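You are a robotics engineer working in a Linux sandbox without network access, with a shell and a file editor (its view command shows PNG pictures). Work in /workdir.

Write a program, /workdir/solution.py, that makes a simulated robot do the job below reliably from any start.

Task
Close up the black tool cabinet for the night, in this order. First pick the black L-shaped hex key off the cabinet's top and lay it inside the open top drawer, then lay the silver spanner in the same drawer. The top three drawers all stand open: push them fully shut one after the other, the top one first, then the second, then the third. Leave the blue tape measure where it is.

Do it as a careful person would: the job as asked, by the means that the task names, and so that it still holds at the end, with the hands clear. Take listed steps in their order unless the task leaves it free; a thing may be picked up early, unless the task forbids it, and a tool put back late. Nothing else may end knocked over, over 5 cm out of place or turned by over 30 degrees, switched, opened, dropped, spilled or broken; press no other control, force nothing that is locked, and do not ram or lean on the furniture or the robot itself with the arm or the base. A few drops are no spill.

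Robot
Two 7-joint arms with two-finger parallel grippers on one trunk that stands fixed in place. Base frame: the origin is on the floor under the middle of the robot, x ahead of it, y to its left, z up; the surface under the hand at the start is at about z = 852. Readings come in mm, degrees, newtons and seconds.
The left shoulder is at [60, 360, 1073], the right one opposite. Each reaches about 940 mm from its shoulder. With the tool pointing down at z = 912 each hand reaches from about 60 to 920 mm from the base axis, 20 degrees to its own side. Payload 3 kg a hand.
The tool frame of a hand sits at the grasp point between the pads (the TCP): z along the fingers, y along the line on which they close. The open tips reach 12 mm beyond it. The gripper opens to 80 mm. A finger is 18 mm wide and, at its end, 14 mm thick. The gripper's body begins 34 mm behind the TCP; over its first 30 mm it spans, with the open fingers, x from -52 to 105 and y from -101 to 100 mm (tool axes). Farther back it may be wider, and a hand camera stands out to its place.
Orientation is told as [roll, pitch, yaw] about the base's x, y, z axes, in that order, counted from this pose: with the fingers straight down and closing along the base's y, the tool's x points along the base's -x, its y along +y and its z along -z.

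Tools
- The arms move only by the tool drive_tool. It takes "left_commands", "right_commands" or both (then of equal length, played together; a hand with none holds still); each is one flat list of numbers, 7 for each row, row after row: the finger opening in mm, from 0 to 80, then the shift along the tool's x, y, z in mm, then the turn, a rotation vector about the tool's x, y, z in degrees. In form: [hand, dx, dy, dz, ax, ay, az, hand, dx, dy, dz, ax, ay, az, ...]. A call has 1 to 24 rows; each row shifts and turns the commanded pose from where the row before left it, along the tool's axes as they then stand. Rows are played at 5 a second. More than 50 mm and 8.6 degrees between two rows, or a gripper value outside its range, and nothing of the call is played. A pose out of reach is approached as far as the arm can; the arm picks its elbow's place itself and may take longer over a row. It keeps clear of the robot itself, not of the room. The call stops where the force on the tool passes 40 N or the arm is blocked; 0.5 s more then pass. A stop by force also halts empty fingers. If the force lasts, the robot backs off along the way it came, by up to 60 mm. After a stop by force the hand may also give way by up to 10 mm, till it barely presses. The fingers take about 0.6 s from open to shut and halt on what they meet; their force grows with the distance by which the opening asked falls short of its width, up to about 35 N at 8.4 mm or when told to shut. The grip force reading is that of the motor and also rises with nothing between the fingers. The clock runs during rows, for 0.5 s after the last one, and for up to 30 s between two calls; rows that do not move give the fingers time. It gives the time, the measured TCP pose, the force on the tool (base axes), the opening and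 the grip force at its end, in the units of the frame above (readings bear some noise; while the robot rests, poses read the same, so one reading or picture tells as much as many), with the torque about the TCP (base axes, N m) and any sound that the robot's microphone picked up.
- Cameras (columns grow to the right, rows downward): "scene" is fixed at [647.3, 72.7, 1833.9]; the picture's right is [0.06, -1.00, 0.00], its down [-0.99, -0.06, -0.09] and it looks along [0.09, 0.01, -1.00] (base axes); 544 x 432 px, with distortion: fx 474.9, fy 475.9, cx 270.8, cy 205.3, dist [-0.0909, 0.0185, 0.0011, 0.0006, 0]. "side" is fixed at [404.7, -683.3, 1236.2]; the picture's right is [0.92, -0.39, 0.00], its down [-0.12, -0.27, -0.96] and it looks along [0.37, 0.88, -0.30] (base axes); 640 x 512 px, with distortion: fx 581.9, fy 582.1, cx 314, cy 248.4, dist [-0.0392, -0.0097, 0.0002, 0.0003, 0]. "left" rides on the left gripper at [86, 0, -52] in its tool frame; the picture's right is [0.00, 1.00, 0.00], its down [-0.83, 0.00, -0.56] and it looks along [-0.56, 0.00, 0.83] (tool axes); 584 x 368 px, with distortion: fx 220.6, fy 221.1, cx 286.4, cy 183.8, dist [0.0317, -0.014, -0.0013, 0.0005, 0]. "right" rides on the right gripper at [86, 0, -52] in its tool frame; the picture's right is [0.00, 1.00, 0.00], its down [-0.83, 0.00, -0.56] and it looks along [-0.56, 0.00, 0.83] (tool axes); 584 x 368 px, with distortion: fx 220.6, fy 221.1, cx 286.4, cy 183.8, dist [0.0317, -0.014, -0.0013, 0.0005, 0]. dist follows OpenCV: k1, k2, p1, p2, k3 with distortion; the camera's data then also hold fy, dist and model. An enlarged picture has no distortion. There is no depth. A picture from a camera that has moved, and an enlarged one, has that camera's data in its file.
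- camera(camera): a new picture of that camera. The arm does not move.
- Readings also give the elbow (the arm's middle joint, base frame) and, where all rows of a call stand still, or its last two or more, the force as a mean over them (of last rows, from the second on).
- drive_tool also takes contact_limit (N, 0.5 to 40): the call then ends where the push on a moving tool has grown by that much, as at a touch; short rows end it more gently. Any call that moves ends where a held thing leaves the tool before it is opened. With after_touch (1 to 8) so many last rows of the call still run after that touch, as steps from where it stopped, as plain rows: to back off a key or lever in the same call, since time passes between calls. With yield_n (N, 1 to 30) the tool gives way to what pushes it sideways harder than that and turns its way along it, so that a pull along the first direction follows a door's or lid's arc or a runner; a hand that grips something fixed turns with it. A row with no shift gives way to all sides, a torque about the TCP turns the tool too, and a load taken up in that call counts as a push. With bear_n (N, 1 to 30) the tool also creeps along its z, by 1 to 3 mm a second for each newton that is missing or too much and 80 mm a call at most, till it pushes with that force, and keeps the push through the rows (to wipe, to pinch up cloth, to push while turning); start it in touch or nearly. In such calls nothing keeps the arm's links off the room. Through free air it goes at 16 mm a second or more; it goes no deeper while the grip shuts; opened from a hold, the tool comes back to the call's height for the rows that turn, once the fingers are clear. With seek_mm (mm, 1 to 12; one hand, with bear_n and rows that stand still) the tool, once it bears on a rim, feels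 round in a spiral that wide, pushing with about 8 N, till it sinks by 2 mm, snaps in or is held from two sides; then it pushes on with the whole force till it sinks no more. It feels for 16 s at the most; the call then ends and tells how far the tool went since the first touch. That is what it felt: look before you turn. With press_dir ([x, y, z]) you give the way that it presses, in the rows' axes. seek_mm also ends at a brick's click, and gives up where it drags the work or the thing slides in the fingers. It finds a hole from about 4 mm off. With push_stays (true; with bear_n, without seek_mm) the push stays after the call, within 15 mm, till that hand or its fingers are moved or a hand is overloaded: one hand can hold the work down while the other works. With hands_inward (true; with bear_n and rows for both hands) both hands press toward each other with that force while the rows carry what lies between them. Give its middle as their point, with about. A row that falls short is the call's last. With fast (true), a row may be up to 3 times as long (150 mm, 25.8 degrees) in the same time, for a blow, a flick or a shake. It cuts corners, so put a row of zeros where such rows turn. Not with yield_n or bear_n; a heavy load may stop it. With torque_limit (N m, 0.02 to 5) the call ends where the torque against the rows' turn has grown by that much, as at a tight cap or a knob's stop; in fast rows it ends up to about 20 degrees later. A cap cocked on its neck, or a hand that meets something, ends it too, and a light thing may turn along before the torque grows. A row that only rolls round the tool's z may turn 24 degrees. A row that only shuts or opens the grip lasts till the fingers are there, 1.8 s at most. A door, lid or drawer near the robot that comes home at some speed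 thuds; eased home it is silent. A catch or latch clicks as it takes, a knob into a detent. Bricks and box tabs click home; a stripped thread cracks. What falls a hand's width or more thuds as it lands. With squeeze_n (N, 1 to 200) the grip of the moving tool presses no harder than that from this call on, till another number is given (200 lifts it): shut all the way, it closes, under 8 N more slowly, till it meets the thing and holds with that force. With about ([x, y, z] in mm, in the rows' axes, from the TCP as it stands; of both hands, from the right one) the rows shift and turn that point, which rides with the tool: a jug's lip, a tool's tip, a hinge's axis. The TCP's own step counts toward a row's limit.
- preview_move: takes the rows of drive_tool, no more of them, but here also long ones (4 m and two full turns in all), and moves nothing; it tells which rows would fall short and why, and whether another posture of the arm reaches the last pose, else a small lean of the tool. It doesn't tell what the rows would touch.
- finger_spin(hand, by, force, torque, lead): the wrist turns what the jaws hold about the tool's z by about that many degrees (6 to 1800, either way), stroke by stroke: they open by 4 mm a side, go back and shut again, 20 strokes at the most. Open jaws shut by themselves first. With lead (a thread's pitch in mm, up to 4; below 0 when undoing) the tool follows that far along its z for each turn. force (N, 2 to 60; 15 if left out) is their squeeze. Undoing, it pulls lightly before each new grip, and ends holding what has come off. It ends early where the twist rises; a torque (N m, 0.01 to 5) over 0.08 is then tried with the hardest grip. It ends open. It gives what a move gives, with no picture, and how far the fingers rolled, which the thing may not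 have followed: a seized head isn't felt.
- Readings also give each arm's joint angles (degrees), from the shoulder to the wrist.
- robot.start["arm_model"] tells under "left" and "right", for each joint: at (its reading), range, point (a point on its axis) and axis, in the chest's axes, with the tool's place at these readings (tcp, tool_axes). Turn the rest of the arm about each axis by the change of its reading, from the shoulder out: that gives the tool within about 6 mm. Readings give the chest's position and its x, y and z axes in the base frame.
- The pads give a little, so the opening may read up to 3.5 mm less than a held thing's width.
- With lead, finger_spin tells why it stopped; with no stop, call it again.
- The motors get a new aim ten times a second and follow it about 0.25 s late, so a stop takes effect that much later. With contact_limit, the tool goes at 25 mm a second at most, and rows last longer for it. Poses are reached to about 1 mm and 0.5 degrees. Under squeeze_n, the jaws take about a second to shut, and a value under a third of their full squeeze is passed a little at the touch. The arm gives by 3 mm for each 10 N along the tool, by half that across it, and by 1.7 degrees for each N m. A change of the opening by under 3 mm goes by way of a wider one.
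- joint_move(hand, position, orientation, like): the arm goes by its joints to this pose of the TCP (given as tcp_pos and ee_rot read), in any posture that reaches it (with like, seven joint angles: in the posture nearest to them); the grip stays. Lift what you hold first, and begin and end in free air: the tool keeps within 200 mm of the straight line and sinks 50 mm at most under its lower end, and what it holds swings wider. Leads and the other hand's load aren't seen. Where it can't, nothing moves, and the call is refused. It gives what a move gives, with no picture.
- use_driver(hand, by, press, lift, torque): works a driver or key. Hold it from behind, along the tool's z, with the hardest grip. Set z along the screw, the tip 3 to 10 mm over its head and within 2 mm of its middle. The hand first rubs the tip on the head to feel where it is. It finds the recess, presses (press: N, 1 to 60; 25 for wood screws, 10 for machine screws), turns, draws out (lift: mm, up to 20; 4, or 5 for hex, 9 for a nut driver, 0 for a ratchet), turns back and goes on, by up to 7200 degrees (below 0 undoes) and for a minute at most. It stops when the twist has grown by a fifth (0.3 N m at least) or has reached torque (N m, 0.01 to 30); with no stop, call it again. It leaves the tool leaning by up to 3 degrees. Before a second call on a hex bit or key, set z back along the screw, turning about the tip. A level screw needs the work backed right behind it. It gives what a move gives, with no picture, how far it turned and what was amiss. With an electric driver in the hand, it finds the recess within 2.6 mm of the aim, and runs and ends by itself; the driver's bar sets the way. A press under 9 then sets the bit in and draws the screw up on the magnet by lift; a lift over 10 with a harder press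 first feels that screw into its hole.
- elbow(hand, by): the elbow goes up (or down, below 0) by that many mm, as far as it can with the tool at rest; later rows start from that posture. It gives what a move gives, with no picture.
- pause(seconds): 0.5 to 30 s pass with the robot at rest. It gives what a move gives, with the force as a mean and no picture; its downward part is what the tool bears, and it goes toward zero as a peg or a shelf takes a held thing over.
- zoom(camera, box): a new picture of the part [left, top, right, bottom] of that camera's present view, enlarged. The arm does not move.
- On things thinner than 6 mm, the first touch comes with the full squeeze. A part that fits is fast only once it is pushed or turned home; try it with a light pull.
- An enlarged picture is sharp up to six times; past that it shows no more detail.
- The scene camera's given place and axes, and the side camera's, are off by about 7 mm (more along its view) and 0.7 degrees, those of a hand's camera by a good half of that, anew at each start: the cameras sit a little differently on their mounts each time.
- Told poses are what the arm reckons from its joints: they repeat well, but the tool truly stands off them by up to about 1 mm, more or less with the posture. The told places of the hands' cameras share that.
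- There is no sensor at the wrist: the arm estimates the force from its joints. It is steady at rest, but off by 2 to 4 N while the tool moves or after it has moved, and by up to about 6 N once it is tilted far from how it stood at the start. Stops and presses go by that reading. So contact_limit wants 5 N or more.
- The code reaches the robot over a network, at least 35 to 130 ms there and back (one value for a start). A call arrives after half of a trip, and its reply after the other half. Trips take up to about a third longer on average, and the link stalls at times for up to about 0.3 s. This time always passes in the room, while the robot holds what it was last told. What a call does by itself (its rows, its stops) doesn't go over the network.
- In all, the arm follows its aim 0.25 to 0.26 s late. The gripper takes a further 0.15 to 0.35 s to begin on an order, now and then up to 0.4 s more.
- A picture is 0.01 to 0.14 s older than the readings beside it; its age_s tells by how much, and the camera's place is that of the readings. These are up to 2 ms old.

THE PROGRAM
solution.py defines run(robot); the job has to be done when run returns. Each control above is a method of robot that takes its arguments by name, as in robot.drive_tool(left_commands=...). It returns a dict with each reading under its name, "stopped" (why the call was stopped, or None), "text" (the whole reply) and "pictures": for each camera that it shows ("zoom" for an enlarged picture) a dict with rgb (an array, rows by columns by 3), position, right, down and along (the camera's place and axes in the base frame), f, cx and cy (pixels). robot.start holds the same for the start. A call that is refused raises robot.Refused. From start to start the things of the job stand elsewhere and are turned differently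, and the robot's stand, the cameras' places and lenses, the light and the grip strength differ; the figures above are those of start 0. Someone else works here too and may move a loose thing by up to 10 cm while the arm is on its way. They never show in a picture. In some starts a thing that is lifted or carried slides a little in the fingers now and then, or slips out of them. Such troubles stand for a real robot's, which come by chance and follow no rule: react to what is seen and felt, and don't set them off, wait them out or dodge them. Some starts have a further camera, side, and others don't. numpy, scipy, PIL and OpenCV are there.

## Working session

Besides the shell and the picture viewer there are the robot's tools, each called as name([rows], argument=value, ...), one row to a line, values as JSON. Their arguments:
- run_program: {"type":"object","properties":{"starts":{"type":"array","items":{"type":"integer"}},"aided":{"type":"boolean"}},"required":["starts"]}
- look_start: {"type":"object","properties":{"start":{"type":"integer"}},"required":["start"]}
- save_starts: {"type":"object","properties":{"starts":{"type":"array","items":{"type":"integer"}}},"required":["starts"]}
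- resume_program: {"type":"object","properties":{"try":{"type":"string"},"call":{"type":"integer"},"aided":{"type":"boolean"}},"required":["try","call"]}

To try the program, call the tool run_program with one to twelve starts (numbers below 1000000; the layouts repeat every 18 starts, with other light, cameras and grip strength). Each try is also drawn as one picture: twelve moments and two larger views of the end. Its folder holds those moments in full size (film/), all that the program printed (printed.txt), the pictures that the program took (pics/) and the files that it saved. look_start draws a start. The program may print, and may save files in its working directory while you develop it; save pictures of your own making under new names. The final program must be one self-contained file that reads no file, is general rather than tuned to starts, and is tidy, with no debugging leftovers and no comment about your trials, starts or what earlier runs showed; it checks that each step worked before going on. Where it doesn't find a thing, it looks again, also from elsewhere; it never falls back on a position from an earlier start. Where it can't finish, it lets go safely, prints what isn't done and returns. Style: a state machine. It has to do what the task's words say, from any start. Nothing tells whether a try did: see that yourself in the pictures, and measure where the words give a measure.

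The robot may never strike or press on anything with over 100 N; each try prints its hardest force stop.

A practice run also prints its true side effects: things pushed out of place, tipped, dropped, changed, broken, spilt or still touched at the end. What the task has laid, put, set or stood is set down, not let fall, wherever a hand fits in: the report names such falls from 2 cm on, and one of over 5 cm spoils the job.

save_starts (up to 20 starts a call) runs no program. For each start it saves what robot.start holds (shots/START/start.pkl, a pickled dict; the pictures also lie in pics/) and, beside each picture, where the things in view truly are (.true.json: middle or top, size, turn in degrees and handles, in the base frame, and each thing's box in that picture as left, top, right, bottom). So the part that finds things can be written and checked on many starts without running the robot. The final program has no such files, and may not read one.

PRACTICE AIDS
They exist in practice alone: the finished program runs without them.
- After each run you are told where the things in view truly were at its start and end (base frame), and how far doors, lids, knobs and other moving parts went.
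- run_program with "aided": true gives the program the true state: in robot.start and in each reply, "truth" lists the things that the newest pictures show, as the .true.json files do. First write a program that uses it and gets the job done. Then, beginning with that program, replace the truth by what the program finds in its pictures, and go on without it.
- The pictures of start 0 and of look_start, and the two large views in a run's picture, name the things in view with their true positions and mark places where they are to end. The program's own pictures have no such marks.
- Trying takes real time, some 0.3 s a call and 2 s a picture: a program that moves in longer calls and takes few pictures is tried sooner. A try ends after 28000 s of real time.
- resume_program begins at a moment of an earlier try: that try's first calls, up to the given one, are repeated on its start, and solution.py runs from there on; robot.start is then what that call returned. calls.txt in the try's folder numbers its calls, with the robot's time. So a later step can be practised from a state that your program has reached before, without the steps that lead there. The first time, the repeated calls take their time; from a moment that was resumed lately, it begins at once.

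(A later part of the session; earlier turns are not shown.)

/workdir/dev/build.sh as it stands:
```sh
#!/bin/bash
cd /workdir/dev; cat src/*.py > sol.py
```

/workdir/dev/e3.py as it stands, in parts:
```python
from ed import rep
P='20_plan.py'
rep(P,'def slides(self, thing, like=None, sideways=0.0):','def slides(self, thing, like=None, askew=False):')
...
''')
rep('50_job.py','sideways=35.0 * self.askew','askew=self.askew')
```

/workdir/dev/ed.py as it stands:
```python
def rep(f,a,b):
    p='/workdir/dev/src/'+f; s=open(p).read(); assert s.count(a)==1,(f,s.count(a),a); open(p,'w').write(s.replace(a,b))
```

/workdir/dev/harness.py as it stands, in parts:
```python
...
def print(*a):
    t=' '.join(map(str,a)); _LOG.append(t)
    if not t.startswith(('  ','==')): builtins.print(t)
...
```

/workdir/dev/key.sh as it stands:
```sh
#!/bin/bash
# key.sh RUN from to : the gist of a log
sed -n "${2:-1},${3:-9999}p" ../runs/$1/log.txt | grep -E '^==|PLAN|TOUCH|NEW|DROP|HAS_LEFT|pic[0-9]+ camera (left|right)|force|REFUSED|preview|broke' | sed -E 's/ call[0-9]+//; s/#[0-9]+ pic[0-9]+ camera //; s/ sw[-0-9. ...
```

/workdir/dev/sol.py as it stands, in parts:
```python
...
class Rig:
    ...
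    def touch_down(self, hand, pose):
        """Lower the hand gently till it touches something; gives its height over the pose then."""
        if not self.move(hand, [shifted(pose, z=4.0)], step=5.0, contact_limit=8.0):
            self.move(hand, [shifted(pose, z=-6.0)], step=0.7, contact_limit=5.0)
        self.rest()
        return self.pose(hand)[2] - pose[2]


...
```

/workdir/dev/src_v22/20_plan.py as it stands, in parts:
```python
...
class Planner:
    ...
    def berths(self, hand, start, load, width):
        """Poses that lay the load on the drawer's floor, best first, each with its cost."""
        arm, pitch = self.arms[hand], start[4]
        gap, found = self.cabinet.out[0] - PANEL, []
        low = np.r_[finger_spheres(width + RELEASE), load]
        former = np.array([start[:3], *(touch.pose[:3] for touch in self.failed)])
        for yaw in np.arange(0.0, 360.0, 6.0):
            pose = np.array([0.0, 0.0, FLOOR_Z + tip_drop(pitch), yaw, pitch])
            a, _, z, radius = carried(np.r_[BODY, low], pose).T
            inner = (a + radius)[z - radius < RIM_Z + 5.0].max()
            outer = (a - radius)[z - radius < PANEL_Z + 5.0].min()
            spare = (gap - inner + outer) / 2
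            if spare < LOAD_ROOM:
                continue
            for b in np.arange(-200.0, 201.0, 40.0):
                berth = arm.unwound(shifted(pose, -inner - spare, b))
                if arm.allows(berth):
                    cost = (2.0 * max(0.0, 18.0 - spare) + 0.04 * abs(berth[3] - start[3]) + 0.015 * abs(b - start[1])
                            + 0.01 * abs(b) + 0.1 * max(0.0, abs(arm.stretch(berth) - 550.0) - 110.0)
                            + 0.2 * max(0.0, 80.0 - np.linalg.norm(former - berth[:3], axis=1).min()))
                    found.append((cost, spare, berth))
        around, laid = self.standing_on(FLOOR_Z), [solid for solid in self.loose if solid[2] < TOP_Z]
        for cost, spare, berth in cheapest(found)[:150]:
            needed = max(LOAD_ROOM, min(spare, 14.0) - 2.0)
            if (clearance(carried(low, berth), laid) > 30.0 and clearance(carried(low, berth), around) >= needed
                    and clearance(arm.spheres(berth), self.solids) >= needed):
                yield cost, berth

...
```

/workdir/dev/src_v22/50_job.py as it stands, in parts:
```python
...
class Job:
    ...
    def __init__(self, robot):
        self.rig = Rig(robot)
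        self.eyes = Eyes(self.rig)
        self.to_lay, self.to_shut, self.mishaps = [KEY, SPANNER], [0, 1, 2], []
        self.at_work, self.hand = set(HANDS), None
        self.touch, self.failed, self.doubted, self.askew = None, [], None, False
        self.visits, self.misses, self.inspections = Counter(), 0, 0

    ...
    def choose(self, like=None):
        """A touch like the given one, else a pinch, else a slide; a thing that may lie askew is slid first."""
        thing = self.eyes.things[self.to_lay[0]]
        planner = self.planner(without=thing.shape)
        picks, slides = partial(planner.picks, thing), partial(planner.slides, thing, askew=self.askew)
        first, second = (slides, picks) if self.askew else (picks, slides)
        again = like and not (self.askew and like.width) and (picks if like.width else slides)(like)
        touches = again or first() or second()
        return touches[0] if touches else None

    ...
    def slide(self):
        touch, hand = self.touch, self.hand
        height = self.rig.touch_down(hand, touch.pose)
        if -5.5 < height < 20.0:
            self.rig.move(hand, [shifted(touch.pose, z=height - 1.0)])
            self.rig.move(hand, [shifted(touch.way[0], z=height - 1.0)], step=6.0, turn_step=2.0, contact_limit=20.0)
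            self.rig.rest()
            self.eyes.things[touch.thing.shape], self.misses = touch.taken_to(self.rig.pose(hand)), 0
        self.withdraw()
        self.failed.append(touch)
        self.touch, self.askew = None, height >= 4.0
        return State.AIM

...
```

run_program(starts=[2,9,11,14,15,16], aided=true)

```text
start 2: the program ran to its end; ended at 877 s after 467 calls; force stops 0; side effects: large hex key was let fall 4 cm into its place; picture: runs/027_start2/film.png
truly, at the start (base frame, mm): large hex key middle [743.0, 147.0, 965.0], turned -59.0 degrees; top tool cabinet drawer inside top [681.0, -100.0, 852.0], turned -90.0 degrees; spanner middle [916.0, -33.0, 964.0], turned 9.0 degrees; top tool cabinet drawer middle [591.0, -100.0, 872.0], slid to 220.0 (shut 0.0, open 375.0)
truly, at the end (base frame, mm): large hex key middle [724.0, 64.0, 953.0], turned -4.0 degrees; top tool cabinet drawer inside top [681.0, -100.0, 852.0], turned -90.0 degrees; spanner middle [916.0, -33.0, 964.0], turned 9.0 degrees; top tool cabinet drawer middle [591.0, -100.0, 872.0], slid to 220.0 (shut 0.0, open 375.0); second tool cabinet drawer middle [711.0, -100.0, 779.0], slid to 100.0 (shut 0.0, open 375.0); third tool cabinet drawer middle [711.0, -100.0, 685.0], slid to 100.0 (shut 0.0, open 375.0)
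truly, parts that move: top tool cabinet drawer slides from 0 (shut) to 375 (open) mm: 220 at the start, 220 to 220 on the way, 220 at the end; second tool cabinet drawer slides from 0 (shut) to 375 (open) mm: 100 at the start, 100 to 100 on the way, 100 at the end; third tool cabinet drawer slides from 0 (shut) to 375 (open) mm: 100 at the start, 100 to 100 on the way, 100 at the end
Not done: the hex key isn't laid in the drawer; the spanner isn't laid in the drawer; the top drawer isn't shut; the second drawer isn't shut; the third drawer isn't shut.
LOCA SURV SEEK APPR AIM PINC CARR RECO APPR AIM AIM PINC CARR RECO APPR AIM PINC CARR RECO APPR AIM APPR AIM SLID AIM APPR AIM SLID AIM SEEK APPR AIM SLID AIM APPR AIM SLID AIM APPR AIM APPR AIM SLID AIM SEEK APPR AIM APPR AIM SLID AIM APPR AIM SLID AIM APPR AIM APPR AIM SLID AIM APPR AIM APPR AIM SLID AIM APPR AIM APPR AIM SLID AIM APPR AIM APPR AIM SLID AIM APPR AIM APPR AIM SLID AIM APPR AIM APPR AIM SLID AIM APPR AIM APPR AIM SLID AIM APPR AIM APPR AIM SLID GIVE

start 9: the program ran to its end; ended at 436 s after 304 calls; force stops 0; side effects: hex key was dropped, not set down; large hex key was let fall 12 cm into its place; picture: runs/027_start9/film.png
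truly, at the start (base frame, mm): large hex key middle [916.0, 203.0, 965.0], turned -93.0 degrees; top tool cabinet drawer inside top [681.0, 0.0, 852.0], turned -90.0 degrees; spanner middle [894.0, -199.0, 964.0], turned -55.0 degrees; top tool cabinet drawer middle [591.0, 0.0, 872.0], slid to 220.0 (shut 0.0, open 375.0); second tool cabinet drawer middle [711.0, 0.0, 779.0], slid to 100.0 (shut 0.0, open 375.0); third tool cabinet drawer middle [711.0, 0.0, 685.0], slid to 100.0 (shut 0.0, open 375.0)
truly, at the end (base frame, mm): large hex key middle [609.0, -10.0, 857.0], turned -108.0 degrees; top tool cabinet drawer inside top [681.0, 0.0, 852.0], turned -90.0 degrees; spanner middle [582.0, -158.0, 856.0], turned -42.0 degrees; top tool cabinet drawer middle [591.0, 0.0, 872.0], slid to 220.0 (shut 0.0, open 375.0); second tool cabinet drawer middle [711.0, 0.0, 779.0], slid to 100.0 (shut 0.0, open 375.0); third tool cabinet drawer middle [711.0, 0.0, 685.0], slid to 100.0 (shut 0.0, open 375.0)
truly, parts that move: top tool cabinet drawer slides from 0 (shut) to 375 (open) mm: 220 at the start, 220 to 220 on the way, 220 at the end; second tool cabinet drawer slides from 0 (shut) to 375 (open) mm: 100 at the start, 100 to 100 on the way, 100 at the end; third tool cabinet drawer slides from 0 (shut) to 375 (open) mm: 100 at the start, 100 to 100 on the way, 100 at the end; fourth tool cabinet drawer slides from 0 (shut) to 375 (open) mm: 0 at the start, 0 to 0 on the way, 0 at the end
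Not done: the top drawer isn't shut; the second drawer isn't shut; the third drawer isn't shut.
LOCA SURV SEEK APPR AIM PINC CARR RECO APPR AIM PINC CARR RECO APPR AIM PINC CARR RECO APPR AIM AIM PINC CARR LAY CONF APPR AIM SLID AIM APPR AIM PINC CARR RECO APPR AIM PINC CARR RECO APPR AIM PINC CARR RECO APPR AIM PINC CARR LAY CONF STOP

start 11: the program ran to its end; ended at 468 s after 308 calls; force stops 0; side effects: none; picture: runs/027_start11/film.png
truly, at the start (base frame, mm): large hex key middle [799.0, 174.0, 965.0], turned 118.0 degrees; top tool cabinet drawer inside top [681.0, 0.0, 852.0], turned -90.0 degrees; spanner middle [816.0, 16.0, 964.0], turned -94.0 degrees; top tool cabinet drawer middle [591.0, 0.0, 872.0], slid to 220.0 (shut 0.0, open 375.0); second tool cabinet drawer middle [711.0, 0.0, 779.0], slid to 100.0 (shut 0.0, open 375.0); third tool cabinet drawer middle [711.0, 0.0, 685.0], slid to 100.0 (shut 0.0, open 375.0)
truly, at the end (base frame, mm): large hex key middle [600.0, 65.0, 857.0], turned 167.0 degrees; top tool cabinet drawer inside top [681.0, 0.0, 852.0], turned -90.0 degrees; spanner middle [603.0, -26.0, 856.0], turned -47.0 degrees; top tool cabinet drawer middle [591.0, 0.0, 872.0], slid to 220.0 (shut 0.0, open 375.0); second tool cabinet drawer middle [711.0, 0.0, 779.0], slid to 100.0 (shut 0.0, open 375.0); third tool cabinet drawer middle [711.0, 0.0, 685.0], slid to 100.0 (shut 0.0, open 375.0)
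truly, parts that move: top tool cabinet drawer slides from 0 (shut) to 375 (open) mm: 220 at the start, 220 to 220 on the way, 220 at the end; second tool cabinet drawer slides from 0 (shut) to 375 (open) mm: 100 at the start, 100 to 100 on the way, 100 at the end; third tool cabinet drawer slides from 0 (shut) to 375 (open) mm: 100 at the start, 100 to 100 on the way, 100 at the end; fourth tool cabinet drawer slides from 0 (shut) to 375 (open) mm: 0 at the start, 0 to 0 on the way, 0 at the end
Not done: the top drawer isn't shut; the second drawer isn't shut; the third drawer isn't shut.
LOCA SURV SEEK APPR AIM PINC CARR RECO APPR AIM PINC CARR RECO APPR AIM PINC CARR RECO APPR AIM PINC CARR RECO APPR AIM PINC CARR LAY RECO APPR AIM PINC CARR LAY CONF APPR AIM SLID AIM APPR AIM PINC CARR RECO APPR AIM PINC CARR RECO APPR AIM PINC CARR RECO APPR AIM PINC CARR LAY CONF STOP

start 14: the program ran to its end; ended at 545 s after 359 calls; force stops 0; side effects: none; picture: runs/027_start14/film.png
truly, at the start (base frame, mm): large hex key middle [845.0, 263.0, 965.0], turned 40.0 degrees; top tool cabinet drawer inside top [681.0, 0.0, 852.0], turned -90.0 degrees; spanner middle [889.0, -81.0, 964.0], turned 9.0 degrees; top tool cabinet drawer middle [591.0, 0.0, 872.0], slid to 220.0 (shut 0.0, open 375.0); second tool cabinet drawer middle [711.0, 0.0, 779.0], slid to 100.0 (shut 0.0, open 375.0); third tool cabinet drawer middle [711.0, 0.0, 685.0], slid to 100.0 (shut 0.0, open 375.0); tape measure middle [930.0, 150.0, 993.0], turned 180.0 degrees
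truly, at the end (base frame, mm): large hex key middle [560.0, 61.0, 857.0], turned 168.0 degrees; top tool cabinet drawer inside top [603.0, 0.0, 852.0], turned -90.0 degrees; spanner middle [549.0, -38.0, 856.0], turned -17.0 degrees; top tool cabinet drawer middle [513.0, 0.0, 872.0], slid to 298.1 (shut 0.0, open 375.0); second tool cabinet drawer middle [711.0, 0.0, 779.0], slid to 100.0 (shut 0.0, open 375.0); third tool cabinet drawer middle [711.0, 0.0, 685.0], slid to 100.0 (shut 0.0, open 375.0)
truly, parts that move: top tool cabinet drawer slides from 0 (shut) to 375 (open) mm: 220 at the start, 220 to 298.2 on the way, 298.1 at the end; second tool cabinet drawer slides from 0 (shut) to 375 (open) mm: 100 at the start, 100 to 100 on the way, 100 at the end; third tool cabinet drawer slides from 0 (shut) to 375 (open) mm: 100 at the start, 100 to 100 on the way, 100 at the end; fourth tool cabinet drawer slides from 0 (shut) to 375 (open) mm: 0 at the start, 0 to 0 on the way, 0 at the end
Not done: the top drawer isn't shut; the second drawer isn't shut; the third drawer isn't shut.
LOCA SURV SEEK APPR AIM PINC CARR RECO SEEK APPR AIM PINC CARR RECO APPR WIDE SEEK APPR AIM SLID AIM APPR AIM PINC CARR RECO APPR AIM PINC CARR LAY CONF APPR AIM PINC CARR RECO SEEK APPR AIM AIM APPR AIM PINC CARR RECO SEEK APPR AIM PINC CARR RECO APPR AIM PINC CARR LAY CONF STOP

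start 15: the program ran to its end; ended at 679 s after 425 calls; force stops 0; side effects: none; picture: runs/027_start15/film.png
truly, at the start (base frame, mm): large hex key middle [792.0, 3.0, 965.0], turned 45.0 degrees; top tool cabinet drawer inside top [731.0, -150.0, 852.0], turned -90.0 degrees; spanner middle [807.0, -385.0, 964.0], turned -96.0 degrees; top tool cabinet drawer middle [641.0, -150.0, 872.0], slid to 220.0 (shut 0.0, open 375.0); second tool cabinet drawer middle [761.0, -150.0, 779.0], slid to 100.0 (shut 0.0, open 375.0); third tool cabinet drawer middle [761.0, -150.0, 685.0], slid to 100.0 (shut 0.0, open 375.0)
truly, at the end (base frame, mm): large hex key middle [565.0, -98.0, 857.0], turned -162.0 degrees; top tool cabinet drawer inside top [653.0, -150.0, 852.0], turned -90.0 degrees; spanner middle [587.0, -353.0, 856.0], turned -133.0 degrees; top tool cabinet drawer middle [564.0, -150.0, 872.0], slid to 297.6 (shut 0.0, open 375.0); second tool cabinet drawer middle [761.0, -150.0, 779.0], slid to 100.0 (shut 0.0, open 375.0); third tool cabinet drawer middle [761.0, -150.0, 685.0], slid to 100.0 (shut 0.0, open 375.0)
truly, parts that move: top tool cabinet drawer slides from 0 (shut) to 375 (open) mm: 220 at the start, 220 to 297.6 on the way, 297.6 at the end; second tool cabinet drawer slides from 0 (shut) to 375 (open) mm: 100 at the start, 100 to 100 on the way, 100 at the end; third tool cabinet drawer slides from 0 (shut) to 375 (open) mm: 100 at the start, 100 to 100 on the way, 100 at the end; fourth tool cabinet drawer slides from 0 (shut) to 375 (open) mm: 0 at the start, 0 to 0 on the way, 0 at the end
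Not done: the top drawer isn't shut; the second drawer isn't shut; the third drawer isn't shut.
LOCA SURV SEEK APPR AIM PINC CARR RECO SEEK APPR AIM APPR AIM SLID AIM APPR AIM SLID AIM APPR AIM SLID AIM APPR AIM SLID AIM APPR AIM SLID AIM APPR AIM SLID AIM APPR AIM PINC CARR RECO APPR AIM PINC CARR RECO APPR AIM SLID AIM APPR AIM PINC CARR LAY CONF APPR AIM PINC CARR RECO APPR AIM APPR AIM PINC CARR RECO APPR AIM PINC CARR RECO APPR WIDE SEEK APPR AIM PINC CARR LAY CONF STOP

start 16: the program ran to its end; ended at 611 s after 381 calls; force stops 0; side effects: none; picture: runs/027_start16/film.png
truly, at the start (base frame, mm): large hex key middle [882.0, 82.0, 965.0], turned -111.0 degrees; top tool cabinet drawer inside top [731.0, 0.0, 852.0], turned -90.0 degrees; spanner middle [908.0, -146.0, 964.0], turned 105.0 degrees; top tool cabinet drawer middle [641.0, 0.0, 872.0], slid to 220.0 (shut 0.0, open 375.0); second tool cabinet drawer middle [761.0, 0.0, 779.0], slid to 100.0 (shut 0.0, open 375.0); third tool cabinet drawer middle [761.0, 0.0, 685.0], slid to 100.0 (shut 0.0, open 375.0)
truly, at the end (base frame, mm): large hex key middle [591.0, -11.0, 857.0], turned -72.0 degrees; top tool cabinet drawer inside top [653.0, 0.0, 852.0], turned -90.0 degrees; spanner middle [591.0, 119.0, 856.0], turned 139.0 degrees; top tool cabinet drawer middle [563.0, 0.0, 872.0], slid to 298.4 (shut 0.0, open 375.0); second tool cabinet drawer middle [761.0, 0.0, 779.0], slid to 100.0 (shut 0.0, open 375.0); third tool cabinet drawer middle [761.0, 0.0, 685.0], slid to 100.0 (shut 0.0, open 375.0)
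truly, parts that move: top tool cabinet drawer slides from 0 (shut) to 375 (open) mm: 220 at the start, 219.7 to 298.4 on the way, 298.4 at the end; second tool cabinet drawer slides from 0 (shut) to 375 (open) mm: 100 at the start, 100 to 100 on the way, 100 at the end; third tool cabinet drawer slides from 0 (shut) to 375 (open) mm: 100 at the start, 100 to 100 on the way, 100 at the end; fourth tool cabinet drawer slides from 0 (shut) to 375 (open) mm: 0 at the start, 0 to 0 on the way, 0 at the end
Not done: the top drawer isn't shut; the second drawer isn't shut; the third drawer isn't shut.
LOCA SURV SEEK APPR AIM PINC CARR RECO APPR AIM PINC CARR RECO APPR AIM PINC CARR RECO APPR AIM PINC CARR LAY CONF APPR AIM SLID AIM APPR AIM PINC CARR RECO APPR AIM PINC CARR RECO APPR AIM PINC CARR RECO APPR AIM SLID AIM SEEK APPR AIM SLID AIM APPR AIM APPR WIDE SEEK APPR AIM PINC CARR LAY CONF STOP
```

```bash
cd /workdir/dev; ./key.sh 027_start9 1 230 330; echo; ./key.sh 027_start2 1 330 300
```

```text
LOCATE
SURVEY | right key[237 201 965]y-93 ner[218 -202 964]y-55
SEEK
APPROACH | PLAN pick left [246 252 975 -183 25] open35.0 cost52 -> [-99 40 867 -180 25] n3 0.2s
AIM | left key[236 200 965]y-93 ner[215 -202 964]y-55 | PLAN pick left [249 253 975 -182 30] open43.0 cost55 -> [-92 40 867 -180 30] n3 0.1s | left key[236 203 965]y-93 ner[215 -199 964]y-55 | HAS_LEFT False hex key s2.6 [223 254] 268 z960 err[-0.3 3.5] 1.0
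PINCH | TOUCH 0.4
CARRY | DROP at a20 step34
RECOVER | left key[55 -3 965]y-104 ner[215 -199 964]y-55
APPROACH | PLAN pick left [73 43 972 -14 0] open35.0 cost17 -> [-71 40 864 -12 0] n3 1.1s
AIM | left key[55 -3 965]y-104 ner[215 -199 964]y-55 | PLAN pick left [74 45 972 -14 0] open35.0 cost18 -> [-71 40 864 -12 0] n3 0.2s | left key[54 -2 965]y-104 ner[215 -197 964]y-55 | HAS_LEFT False hex key s2.9 [49 51] 256 z960 err[-0.7 -0.3] 0.1
PINCH | TOUCH 0.3
CARRY | DROP at a71 step25
RECOVER | left key[31 25 972]y-141 ner[215 -197 964]y-55
APPROACH | PLAN pick right [30 42 984 43 0] open35.0 cost7 -> [-71 40 864 12 0] n3 1.0s
AIM | right key[31 25 972]y-141 ner[215 -197 964]y-55 | PLAN pick right [23 41 984 37 0] open35.0 cost7 -> [-71 40 864 -12 0] n3 0.4s | right key[31 25 972]y-141 ner[215 -198 964]y-55 | HAS_LEFT False hex key s4.0 [58 68] 217 z972 err[1.6 0.5] -1.9
PINCH | TOUCH -1.8
CARRY | DROP at a-58 step21
RECOVER | right key[-39 -82 857]y-68 ner[215 -198 964]y-55
APPROACH | PLAN pick right [-65 -38 865 21 -10] open43.0 cost27 -> [-63 40 865 -18 -10] n3 0.5s
AIM | right key[-39 -82 857]y-68 ner[215 -198 964]y-55 | PLAN pick right [-66 -39 865 22 -10] open35.0 cost27 -> [-63 40 865 -18 -10] n3 0.1s | right key[-39 -81 857]y-68 ner[214 -197 964]y-55 | HAS_LEFT True hex key s3.8 [-42 -29] 292 z852 err[0.9 22.8] -0.6
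AIM | right key[-39 -81 857]y-68 ner[214 -197 964]y-55 | PLAN pick right [-65 -39 865 22 -10] open35.0 cost27 -> [-63 40 865 -18 -10] n3 0.1s
PINCH | TOUCH 0.3
CARRY
LAY | TOUCH 0.0
CONFIRM | right key[-71 -10 857]y-108 ner[215 -198 964]y-55
APPROACH | PLAN SLIDE right [216 -201 984 170 30] open0.0 cost20 -> [146 -209 984 170 30] n1 3.1s
AIM | right key[-71 -10 857]y-108 ner[215 -198 964]y-55 | PLAN SLIDE right [216 -197 984 170 30] open0.0 cost21 -> [146 -209 984 170 30] n1 2.4s
SLIDE | TOUCH -3.2
AIM | right key[-71 -10 857]y-108 ner[146 -210 964]y-54



LOCATE
SURVEY | right key[70 250 965]y-59 ner[243 70 964]y9
SEEK
APPROACH | PLAN pick left [50 229 972 -61 0] open29.0 cost16 -> [-70 160 864 -12 0] n3 1.3s
AIM | left key[61 247 965]y-59 ner[235 67 964]y9 | PLAN pick left [50 232 972 -59 0] open29.0 cost16 -> [-70 160 864 -12 0] n3 1.0s | left key[62 246 965]y-59 ner[235 67 964]y9 | HAS_LEFT False hex key s3.7 [21 280] 301 z960 err[0.6 1.0] -0.2
PINCH | TOUCH 0.2
CARRY | DROP at a74 step29
RECOVER | left key[35 209 953]y-14 ner[235 67 964]y9
APPROACH | PLAN pick left [19 212 984 -12 0] open35.0 cost11 -> [-73 160 864 -18 0] n3 0.7s
AIM | left key[35 209 953]y-14 ner[235 67 964]y9 | PLAN pick left [33 211 984 -9 0] open35.0 cost11 -> [-73 160 864 -18 0] n3 0.5s | left key[35 210 953]y-14 ner[235 67 964]y9 | HAS_LEFT True hex key s1.2 [-11 218] 351 z972 err[2.7 18.3] 4.5
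AIM | left key[35 210 953]y-14 ner[235 67 964]y9 | PLAN pick left [33 211 984 -10 0] open35.0 cost11 -> [-73 160 864 -18 0] n3 0.8s
PINCH | TOUCH -6.1
CARRY | DROP at a14 step24
RECOVER | left key[58 175 965]y-36 ner[236 67 964]y9
APPROACH | PLAN pick left [49 155 972 -40 0] open35.0 cost13 -> [-70 160 864 -12 0] n3 0.7s
AIM | left key[58 175 965]y-36 ner[236 67 964]y9 | PLAN pick left [46 164 972 -36 0] open35.0 cost11 -> [-73 160 864 -18 0] n3 0.5s | left key[59 175 965]y-36 ner[236 67 964]y9 | HAS_LEFT False hex key s2.2 [11 190] 324 z960 err[2.4 1.7] -0.4
PINCH | TOUCH 0.3
CARRY | DROP at a37 step31
RECOVER | left key[31 197 954]y-13 ner[236 67 964]y9
APPROACH | PLAN pick left [10 200 984 -11 0] open35.0 cost11 -> [-73 160 864 -18 0] n3 0.6s
AIM | left key[31 197 954]y-13 ner[236 67 964]y9 | PLAN SLIDE left [28 200 981 19 0] open0.0 cost59 -> [109 282 981 41 0] n1 2.9s
APPROACH | PLAN SLIDE left [28 200 981 19 0] open0.0 cost59 -> [109 282 981 41 0] n1 3.0s
AIM | left key[31 197 954]y-13 ner[236 67 964]y9 | PLAN SLIDE left [29 202 981 15 0] open0.0 cost72 -> [84 242 981 -29 0] n1 4.8s
SLIDE | TOUCH 9.1
AIM | left key[36 195 953]y-15 ner[236 67 964]y9
APPROACH | PLAN SLIDE right [25 197 983 -25 -20] open0.0 cost156 -> [157 -93 983 -25 -20] n1 3.3s
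AIM | right key[36 195 953]y-15 ner[236 67 964]y9 | PLAN SLIDE right [27 199 983 -26 -20] open0.0 cost146 -> [177 -215 983 -4 -20] n1 2.4s
SLIDE | TOUCH 8.4
AIM | right key[42 186 953]y-13 ner[236 66 964]y9
SEEK
APPROACH | PLAN pick left [38 188 984 -17 0] open35.0 cost10 -> [-73 160 864 -18 0] n3 2.7s
AIM | left key[42 186 953]y-13 ner[236 67 964]y9 | PLAN SLIDE left [30 189 981 -9 0] open0.0 cost36 -> [109 275 981 13 0] n1 2.7s
SLIDE | TOUCH 9.1
AIM | left key[42 186 953]y-13 ner[236 67 964]y9
APPROACH | PLAN SLIDE left [45 186 981 -23 0] open0.0 cost45 -> [116 252 981 -1 0] n1 3.4s
AIM | left key[42 186 953]y-13 ner[236 67 964]y9 | PLAN SLIDE left [30 187 981 -25 0] open0.0 cost37 -> [109 273 981 -3 0] n1 2.4s
SLIDE | TOUCH 8.8
AIM | left key[42 185 953]y-12 ner[236 67 964]y9
APPROACH | PLAN SLIDE left [45 188 981 -24 0] open0.0 cost15 -> [81 240 981 -24 0] n1 2.8s
AIM | left key[42 185 953]y-12 ner[236 67 964]y9 | PLAN SLIDE right [30 191 983 6 -20] open0.0 cost60 -> [184 -250 983 -16 -20] n1 7.4s
APPROACH | PLAN SLIDE right [30 191 983 6 -20] open0.0 cost60 -> [184 -250 983 -16 -20] n1 4.7s
AIM | right key[42 185 953]y-12 ner[236 67 964]y9 | PLAN SLIDE right [27 193 983 17 -20] open0.0 cost98 -> [101 -133 983 61 -20] n1 3.2s
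SLIDE | TOUCH 8.6
```

View /workdir/runs/027_start2/film.png

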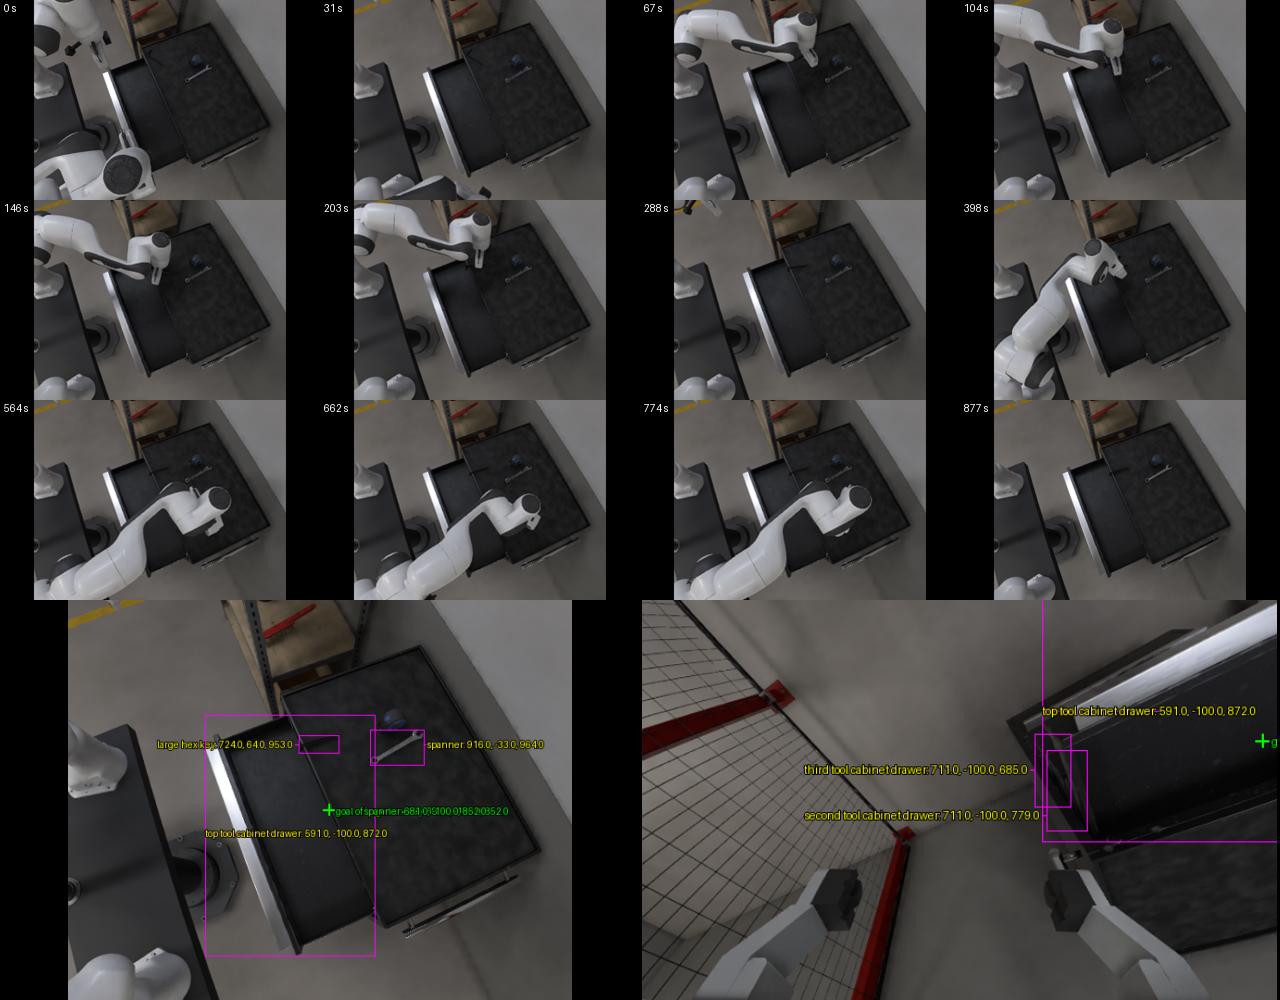

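```bash
cd /workdir/dev; cat > tfall.py <<'EOF'
import glob,re,os,sys,math
for d in sorted(sum((glob.glob(f'/workdir/runs/{p}*') for p in sys.argv[1:]),[])):
    if not os.path.exists(d+'/log.txt'): continue
    L=open(d+'/log.txt').read().split('\n'); th='key'; land=None; state=None; want=False; ev=[]
    for l in L:
        if l.startswith('=='): state=l.split()[1]
        if state=='RECOVER' and l.startswith('=='): want=True
        if l.startswith('== CARRY'): ev.append('C')
        if l.startswith('== WIDEN'): ev.append('W')
        if l.startswith('== SLIDE'): ev.append('S')
        m=re.search(th+r'\[(-?\d+) (-?\d+) (\d+)\]y(-?\d+)',l)
        if m:
            p=tuple(map(int,m.groups()))
            if want:
                want=False
                if p[2]<900: land=p; ev=[]
            if state=='CONFIRM' and 'pic' in l:
                if land: print(os.path.basename(d),th,land,'->',p,f'{math.dist(land[:2],p[:2]):.0f}',''.join(ev))
                land=None; th='ner'; state=None
EOF
python3 tfall.py 0
```

```text
021_start5 key (-128, 245, 857, 137) -> (-72, 172, 857, 102) 92 C
021_start64 key (-50, 67, 857, 40) -> (-127, -68, 857, 24) 155 C
021_start66 key (0, 78, 857, 78) -> (-105, 9, 857, 66) 126 WC
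021_start7 key (-42, 121, 857, -51) -> (-100, 30, 857, -90) 108 C
021_start7 ner (-49, 78, 856, 114) -> (-133, 161, 856, 157) 118 WCCC
026_start1 key (-149, 38, 857, -90) -> (-110, -43, 857, -67) 90 SC
026_start13 key (-105, -152, 857, 176) -> (-101, -58, 857, 180) 94 C
026_start3 key (25, 118, 857, -57) -> (-114, 118, 857, -57) 139 WWWSSC
026_start8 key (-92, 9, 857, -77) -> (-89, -28, 857, -12) 37 SC
027_start11 key (-87, 157, 857, 158) -> (-79, 65, 857, 167) 92 C
027_start14 key (-46, 259, 857, 170) -> (-119, 61, 857, 168) 211 WSCC
027_start15 key (-70, -100, 857, -125) -> (-87, 52, 857, -162) 153 SC
027_start15 ner (-49, -105, 856, -125) -> (-143, -203, 856, -133) 136 WC
027_start16 key (-56, 55, 857, -90) -> (-61, -9, 857, -72) 64 CCC
027_start9 key (-39, -82, 857, -68) -> (-71, -10, 857, -108) 79 C
```

```bash
cd /workdir/dev; python3 - <<'EOF'
from ed import rep
rep('20_plan.py','''+ 0.2 * max(0.0, 80.0 - np.linalg.norm(former - berth[:3], axis=1).min()))''','''+ 0.3 * max(0.0, 125.0 - np.linalg.norm(former - berth[:3], axis=1).min()))''')
rep('50_job.py','''        self.touch, self.failed, self.doubted, self.askew = None, [], None, False
        self.visits, self.misses, self.inspections''','''        self.touch, self.failed, self.doubted, self.askew, self.slid = None, [], None, False, False
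        self.visits, self.misses, self.inspections''')
rep('50_job.py','''        self.touch, self.failed, self.doubted, self.askew = None, [], None, False
        self.visits, self.misses = ''','''        self.touch, self.failed, self.doubted, self.askew, self.slid = None, [], None, False, False
        self.visits, self.misses = ''')
rep('50_job.py','''        """A touch like the given one, else a pinch, else a slide; a thing that may lie askew is slid first."""
        thing = self.eyes.things[self.to_lay[0]]
''','''        """A touch like the given one, else a pinch, else a slide; a thing that may lie askew gets them by turns."""
        thing, slide_first = self.eyes.things[self.to_lay[0]], self.askew and not self.slid
''')
rep('50_job.py','''        first, second = (slides, picks) if self.askew else (picks, slides)
        again = like and not (self.askew and like.width) and''','''        first, second = (slides, picks) if slide_first else (picks, slides)
        again = like and not (slide_first and like.width) and''')
rep('50_job.py','''        self.touch, self.askew = None, height >= 4.0
''','''        self.touch, self.askew, self.slid = None, False, True
''')
rep('50_job.py','''        touch, hand = self.touch, self.hand
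        if self.rig.touch_down(hand, touch.pose) < 2.8:''','''        touch, hand, self.slid = self.touch, self.hand, False
        if self.rig.touch_down(hand, touch.pose) < 2.8:''')
EOF
./build.sh; python3 lint.py; ./key.sh 027_start15 1 330 260; ./key.sh 027_start16 250 600 260
```

```text
attrs never read set()
1832 lines; over 120: 0 max 120

LOCATE
SURVEY | right key[58 152 965]y45 ner[71 -236 964]y-96
SEEK
APPROACH | PLAN pick right [67 132 973 45 -10] open35.0 cost25 -> [-76 120 865 30 -10] n3 0.6s
AIM | right key[62 154 965]y45 ner[78 -234 964]y-96 | PLAN pick right [65 130 973 45 -10] open35.0 cost24 -> [-76 120 865 30 -10] n3 0.3s | right key[62 154 965]y45 ner[78 -234 964]y-96 | HAS_LEFT False hex key s4.1 [41 106] 45 z960 err[0.8 -0.6] 0.4
PINCH | TOUCH 0.5
CARRY | DROP at a10 step18
RECOVER | right key[19 114 957]y15 ner[78 -234 964]y-96
SEEK
APPROACH | PLAN pick right [14 104 984 13 0] open35.0 cost9 -> [-74 80 864 18 0] n3 0.6s
AIM | right key[20 109 957]y15 ner[78 -234 964]y-96 | PLAN SLIDE right [28 107 984 193 30] open0.0 cost99 -> [180 -121 984 149 30] n1 6.6s
APPROACH | PLAN SLIDE right [28 107 984 193 30] open0.0 cost99 -> [180 -121 984 149 30] n1 6.6s
AIM | right key[19 106 957]y15 ner[78 -235 964]y-96 | PLAN SLIDE right [22 112 983 194 20] open0.0 cost68 -> [95 44 983 194 20] n1 2.3s
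SLIDE | TOUCH 9.0
AIM | right key[30 97 954]y16 ner[78 -235 964]y-96
APPROACH | PLAN SLIDE right [28 92 981 29 0] open0.0 cost150 -> [53 38 981 36 0] n1 2.2s
AIM | right key[30 97 954]y16 ner[78 -235 964]y-96 | PLAN SLIDE right [32 98 981 28 0] open0.0 cost110 -> [69 -9 981 28 0] n1 2.1s
SLIDE | TOUCH 8.4
AIM | right key[42 47 953]y7 ner[78 -235 964]y-96
APPROACH | PLAN SLIDE right [36 47 981 23 0] open0.0 cost87 -> [78 -47 981 10 0] n1 2.4s
AIM | right key[42 47 953]y7 ner[78 -235 964]y-96 | PLAN SLIDE right [36 48 981 19 0] open0.0 cost17 -> [66 -4 981 41 0] n1 3.9s
SLIDE | TOUCH 8.2
AIM | right key[43 44 953]y8 ner[78 -235 964]y-96
APPROACH | PLAN SLIDE right [30 48 981 15 0] open0.0 cost120 -> [69 -17 981 15 0] n1 2.5s
AIM | right key[43 44 953]y8 ner[78 -235 964]y-96 | PLAN SLIDE right [47 45 981 23 0] open0.0 cost29 -> [77 -44 981 23 0] n1 2.3s
SLIDE | TOUCH 7.5
AIM | right key[47 50 969]y14 ner[78 -235 964]y-96
APPROACH | PLAN SLIDE right [48 32 981 25 0] open0.0 cost17 -> [81 -65 981 25 0] n1 2.1s
AIM | right key[47 50 969]y14 ner[78 -235 964]y-96 | PLAN SLIDE right [52 31 981 15 0] open0.0 cost25 -> [84 -77 981 15 0] n1 2.4s
SLIDE | TOUCH 6.9
AIM | right key[65 14 968]y17 ner[78 -235 964]y-96
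APPROACH | PLAN SLIDE right [59 -10 981 17 0] open0.0 cost15 -> [84 -77 981 17 0] n1 2.9s
AIM | right key[65 14 968]y17 ner[78 -235 964]y-96 | PLAN SLIDE right [58 -8 981 17 0] open0.0 cost16 -> [84 -77 981 17 0] n1 2.3s
SLIDE | TOUCH 0.6
AIM | right key[90 -51 965]y18 ner[78 -235 964]y-96
APPROACH | PLAN pick right [82 -73 972 18 0] open35.0 cost12 -> [-79 -40 864 24 0] n3 0.5s
AIM | right key[90 -51 965]y18 ner[77 -235 964]y-96 | PLAN pick right [82 -73 972 18 0] open35.0 cost12 -> [-79 -40 864 24 0] n3 0.4s | right key[90 -51 965]y18 ner[77 -235 964]y-96 | HAS_LEFT False hex key s3.5 [50 -84] 18 z960 err[1.3 -0.7] 0.0
PINCH | TOUCH 0.5
CARRY | DROP at a79 step33
RECOVER | right key[85 -58 965]y36 ner[77 -235 964]y-96
APPROACH | PLAN pick right [87 -76 972 35 0] open35.0 cost11 -> [-74 -80 864 18 0] n3 0.6s
AIM | right key[85 -58 965]y36 ner[77 -235 964]y-96 | PLAN pick right [84 -82 972 36 0] open35.0 cost13 -> [-79 -80 864 24 0] n3 0.4s | right key[85 -58 965]y36 ner[77 -235 964]y-96 | HAS_LEFT False hex key s3.7 [57 -102] 36 z960 err[0.7 -0.9] -0.2
PINCH | TOUCH 0.3
CARRY | DROP at a-3 step33
RECOVER

 | right key[-61 -9 857]y-72 ner[36 -139 970]y140
APPROACH | PLAN pick right [36 -141 984 -41 0] open39.0 cost15 -> [-98 -160 864 -42 0] n3 0.4s
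AIM | right key[-61 -9 857]y-72 ner[36 -139 970]y140 | PLAN pick right [37 -145 984 -40 0] open39.0 cost15 -> [-98 -160 864 -42 0] n3 0.5s | right key[-61 -10 857]y-72 ner[35 -140 970]y140 | HAS_LEFT False spanner s3.8 [37 -145] 140 z972 err[-3.8 2.8] 0.0
PINCH | TOUCH -5.5
CARRY | DROP at a29 step21
RECOVER | right key[-61 -10 857]y-72 ner[30 -169 971]y160
APPROACH | PLAN pick right [38 -174 984 -21 0] open39.0 cost15 -> [-92 -160 864 -36 0] n3 0.5s
AIM | right key[-61 -10 857]y-72 ner[30 -169 971]y160 | PLAN pick right [34 -171 984 -20 0] open39.0 cost15 -> [-92 -160 864 -36 0] n3 0.5s | right key[-61 -10 857]y-72 ner[31 -169 971]y160 | HAS_LEFT False spanner s3.8 [34 -171] 160 z972 err[-3.5 1.3] -0.1
PINCH | TOUCH -6.3
CARRY | DROP at a-42 step15
RECOVER | right key[-61 -10 857]y-72 ner[-39 -138 921]y157
APPROACH | PLAN SLIDE right [-59 -125 873 -7 0] open0.0 cost192 -> [-84 -99 873 -13 0] n1 12.0s
AIM | right key[-61 -10 857]y-72 ner[-39 -138 921]y157 | PLAN SLIDE right [-60 -123 873 -15 0] open0.0 cost204 -> [-88 -107 873 -22 0] n1 1.3s
SLIDE | TOUCH 24.2
AIM | right key[-61 -10 857]y-72 ner[-31 -152 921]y135
SEEK | NEW False 0.64 spanner s0.1 [-35 -145] 315 z960 err[4.0 -1.8] -179.9 | NEW True 0.76 spanner s0.1 [-20 -167] 315 z852 err[-22.4 2.9] -179.9
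APPROACH | PLAN SLIDE right [-48 -139 876 150 40] open0.0 cost216 -> [-74 -151 876 150 40] n1 7.8s
AIM | right key[-61 -9 857]y-72 ner[-31 -152 921]y135 | PLAN SLIDE right [-48 -139 876 150 40] open0.0 cost216 -> [-74 -151 876 150 40] n1 1.3s
SLIDE | TOUCH -3.6
AIM | right key[-61 -10 857]y-72 ner[-56 -196 856]y106
APPROACH | PLAN SLIDE right [-64 -186 873 16 0] open0.0 cost97 -> [-100 -163 873 -50 0] n1 6.8s
AIM | right key[-61 -9 857]y-72 ner[-56 -195 856]y106 | PLAN None
APPROACH | PLAN None
WIDEN
SEEK
APPROACH | PLAN pick right [-134 -197 864 -74 0] open39.0 cost10 -> [-139 120 864 -48 0] n3 1.6s
AIM | right key[-139 -9 857]y-72 ner[-135 -195 856]y106 | PLAN pick right [-135 -196 864 -75 0] open39.0 cost11 -> [-137 120 864 -42 0] n3 0.9s | right key[-139 -9 857]y-72 ner[-135 -195 856]y106 | HAS_LEFT False spanner s2.5 [-135 -196] 285 z852 err[-4.8 -0.3
PINCH | TOUCH 0.0
CARRY
LAY | TOUCH -0.1
CONFIRM | right key[-139 -9 857]y-72 ner[-138 121 856]y139
STOP
```

```bash
cd /workdir/dev; cat mkdev.sh; grep -n -E "^== (RECOVER|APPROACH)" ../runs/027_start2/log.txt | head -8;  grep -n -E "^== (RECOVER|SEEK|APPROACH)" ../runs/027_start15/log.txt | head -6; ls ../runs/027_start2/pics | head -8; sed -n 1,12p ../runs/027_start2/calls.txt | cut -c1-150; grep -l -E "key\[[-0-9 ]+ 95[0-9]\]" ../runs/*/log.txt
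```

```text
#!/bin/bash
# mkdev.sh [inject words] [seed] [range] [before picture]
cd /workdir/dev; ./build.sh; (cat sol.py; echo; echo "_INJECT='$1'; _SEED=${2:-0}; _RANGE=(${3:-5,50}); _BEFORE='/workdir/runs/$4'"; cat harness.py) > ../solution.py; python3 -c "import ast;ast.parse(open('/workdir/solution.py').read())"
32:== APPROACH t34 call24
63:== RECOVER t73 call49
72:== APPROACH t80 call54
109:== RECOVER t125 call82
118:== APPROACH t132 call87
146:== RECOVER t164 call109
155:== APPROACH t170 call114
165:== APPROACH t174 call117
22:== SEEK t25 call17
32:== APPROACH t34 call24
64:== RECOVER t74 call50
73:== SEEK t81 call55
83:== APPROACH t90 call62
98:== APPROACH t102 call70
000_left.json
000_left.png
000_right.json
000_right.png
000_scene.json
000_scene.png
000_side.json
000_side.png
1 3.6 s joint_move
2 4.7 s joint_move
3 6.0 s joint_move
4 7.3 s joint_move
5 8.4 s pause
6 9.6 s joint_move
7 11.5 s joint_move
8 12.7 s joint_move
9 13.8 s pause
10 13.9 s camera
11 17.7 s joint_move
12 19.2 s joint_move
../runs/021_start7/log.txt
../runs/027_start15/log.txt
../runs/027_start2/log.txt
```

```bash
cd /workdir/dev; ./key.sh 021_start7 1 400 250 | grep -n -A12 -E "key\[[-0-9 ]+ 95[0-9]\]" | head -40; sed -n 146,156p ../runs/027_start2/log.txt | cut -c1-150; sed -n 108,116p ../runs/027_start2/calls.txt; ./mkdev.sh "resume noshut" 0 "5,50" 027_start2/pics/001_scene; ls ../runs/027_start2/pics | sed -n 8,14p
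```

```text
27:RECOVER | right key[30 162 954]y-11 ner[139 40 964]y175
28-SEEK
29-APPROACH | PLAN pick right [46 159 984 -11 0] open35.0 cost12 -> [-70 160 864 -12 0] n3 0.4s
30:AIM | right key[30 162 954]y-11 ner[139 40 964]y175 | PLAN pick right [42 158 984 -13 0] open35.0 cost12 -> [-70 160 864 -12 0] n3 0.5s | right key[30 162 954]y-11 ner[140 40 964]y175 | HAS_LEFT False hex key s1.5 [75 151] 167 z972 err[22.3 4.0] 178.
31-PINCH | TOUCH -6.7
32-CARRY
33-RECOVER | right key[-42 121 857]y-51 ner[140 40 964]y175
34-APPROACH | PLAN pick right [-65 164 867 220 30] open43.0 cost65 -> [-92 80 867 180 30] n3 0.2s
35-AIM | right key[-42 121 857]y-51 ner[140 40 964]y175 | PLAN pick right [-66 165 867 220 30] open43.0 cost64 -> [-92 80 867 180 30] n3 0.1s | right key[-42 122 857]y-51 ner[139 40 964]y175 | HAS_LEFT False hex key s4.3 [-86 148] 310 z852 err[1.7 0.9] 
36-PINCH | TOUCH 0.1
37-CARRY
38-LAY | TOUCH 0.5
39-CONFIRM | right key[-100 30 857]y-90 ner[139 40 964]y175
40-APPROACH | PLAN pick right [144 41 972 -5 0] open39.0 cost21 -> [-91 160 864 -36 0] n3 0.5s
41-AIM | right key[-100 30 857]y-90 ner[139 40 964]y175 | PLAN pick right [144 41 972 -5 0] open39.0 cost21 -> [-91 160 864 -36 0] n3 0.5s | right key[-100 30 857]y-90 ner[139 40 964]y175 | HAS_LEFT False spanner s4.5 [144 41] 175 z960 err[-4.1 -1.2] -0
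42-PINCH | TOUCH 0.3
== RECOVER t164 call109
  #110 t165 l 3 p[-73.0 158.9 1003.5 -18.0 0.0] F[-1 1 -0] g31.0 q[24 17 6 106 -2 57 12]   
  #111 t168 l 9 p[-72.9 159.9 1103.4 -17.9 0.0] F[0 0 -1] g31.0 q[23 12 6 98 -2 70 12]   
  #112 t169 l 3 p[-72.9 160.0 1103.5 -17.9 -0.0] F[-1 -0 -0] g80.1 q[23 12 6 98 -1 70 12]   
  #114 pic12 camera left key[31 197 954]y-13 ner[236 67 964]y9
  FIND hex key s0.0 [-151 290] -0 z852 err[-147.8 64.3] 12.7
  FIND tape measure s1.5 [251 132] 180 z960 err[-1.1 -0.1] -0.0
  FIND None
  FIND hex key s1.6 [-33 209] 349 z960 err[-15.0 16.8] 1.8
== APPROACH t170 call114
  PLAN pick left [10 200 984 -11 0] sw0.0 open35.0 cost11 -> [-73 160 864 -18 0] n3 0.6s
108 162.4 s drive_tool
109 163.5 s pause
110 165.1 s drive_tool
111 167.5 s drive_tool
112 169.1 s drive_tool
113 170.2 s pause
114 170.3 s camera
115 173.4 s joint_move
116 174.5 s pause
000_side.png
012_scene.json
012_scene.png
021_right.json
021_right.png
029_zoom.json
029_zoom.png
```

```bash
cd /workdir/dev; ./mkdev.sh "resume noshut" 0 "5,50" 027_start2/pics/012_scene; ls ../runs/027_start15/pics | sed -n 8,14p; sed -n 50,58p ../runs/027_start15/calls.txt
```

```text
000_side.png
012_scene.json
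012_scene.png
021_right.json
021_right.png
029_zoom.json
029_zoom.png
50 73.7 s pause
51 75.4 s drive_tool
52 77.8 s drive_tool
53 79.6 s drive_tool
54 80.7 s pause
55 80.8 s camera
56 83.6 s joint_move
57 85.6 s joint_move
58 86.8 s joint_move
```

resume_program(try="027_start2", call=113, aided=true)

```text
start 2: the program ran to its end; ended at 1028 s after 491 calls; force stops 0; side effects: none; picture: runs/028_start2/film.png
truly, at the start (base frame, mm): large hex key middle [743.0, 147.0, 965.0], turned -59.0 degrees; top tool cabinet drawer inside top [681.0, -100.0, 852.0], turned -90.0 degrees; spanner middle [916.0, -33.0, 964.0], turned 9.0 degrees; top tool cabinet drawer middle [591.0, -100.0, 872.0], slid to 220.0 (shut 0.0, open 375.0)
truly, at the end (base frame, mm): large hex key middle [587.0, 58.0, 857.0], turned -24.0 degrees; top tool cabinet drawer inside top [682.0, -100.0, 852.0], turned -90.0 degrees; spanner middle [590.0, -99.0, 856.0], turned 43.0 degrees; top tool cabinet drawer middle [592.0, -100.0, 872.0], slid to 219.5 (shut 0.0, open 375.0); second tool cabinet drawer middle [711.0, -100.0, 779.0], slid to 100.0 (shut 0.0, open 375.0); third tool cabinet drawer middle [711.0, -100.0, 685.0], slid to 100.0 (shut 0.0, open 375.0)
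truly, parts that move: top tool cabinet drawer slides from 0 (shut) to 375 (open) mm: 220 at the start, 219.5 to 220 on the way, 219.5 at the end; second tool cabinet drawer slides from 0 (shut) to 375 (open) mm: 100 at the start, 100 to 100 on the way, 100 at the end; third tool cabinet drawer slides from 0 (shut) to 375 (open) mm: 100 at the start, 100 to 100 on the way, 100 at the end
['stopped', 'text', 't', 'left_tcp_pos', 'left_ee_rot', 'left_wrist_force', 'left_mean force', 'left_moment', 'left_finger_gap', 'left_gripper_force', 'left_joint angles', 'left_elbow', 'right_tcp_pos', 'right_ee_rot', 'right_wrist_force', 'right_mean force', 'right_moment', 'right_finger_gap', 'right_gripper_force', 'right_joint angles', 'right_elbow', 'chest position', 'chest axes', 'truth', 'pictures', 'arm_model'] []
Not done: the top drawer isn't shut; the second drawer isn't shut; the third drawer isn't shut.
LOCA SURV SEEK APPR AIM AIM PINC CARR LAY PUT_ AIM APPR AIM APPR AIM SLID AIM APPR AIM PINC CARR LAY PUT_ AIM PINC CARR LAY PUT_ AIM PINC CARR LAY PUT_ AIM APPR AIM APPR AIM SLID AIM SEEK APPR AIM PINC CARR LAY PUT_ AIM APPR AIM APPR AIM SLID AIM SEEK APPR AIM APPR AIM PINC CARR LAY PUT_ AIM APPR AIM SLID AIM SEEK APPR AIM PINC CARR LAY CONF APPR AIM SLID AIM APPR AIM PINC CARR LAY CONF STOP
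```

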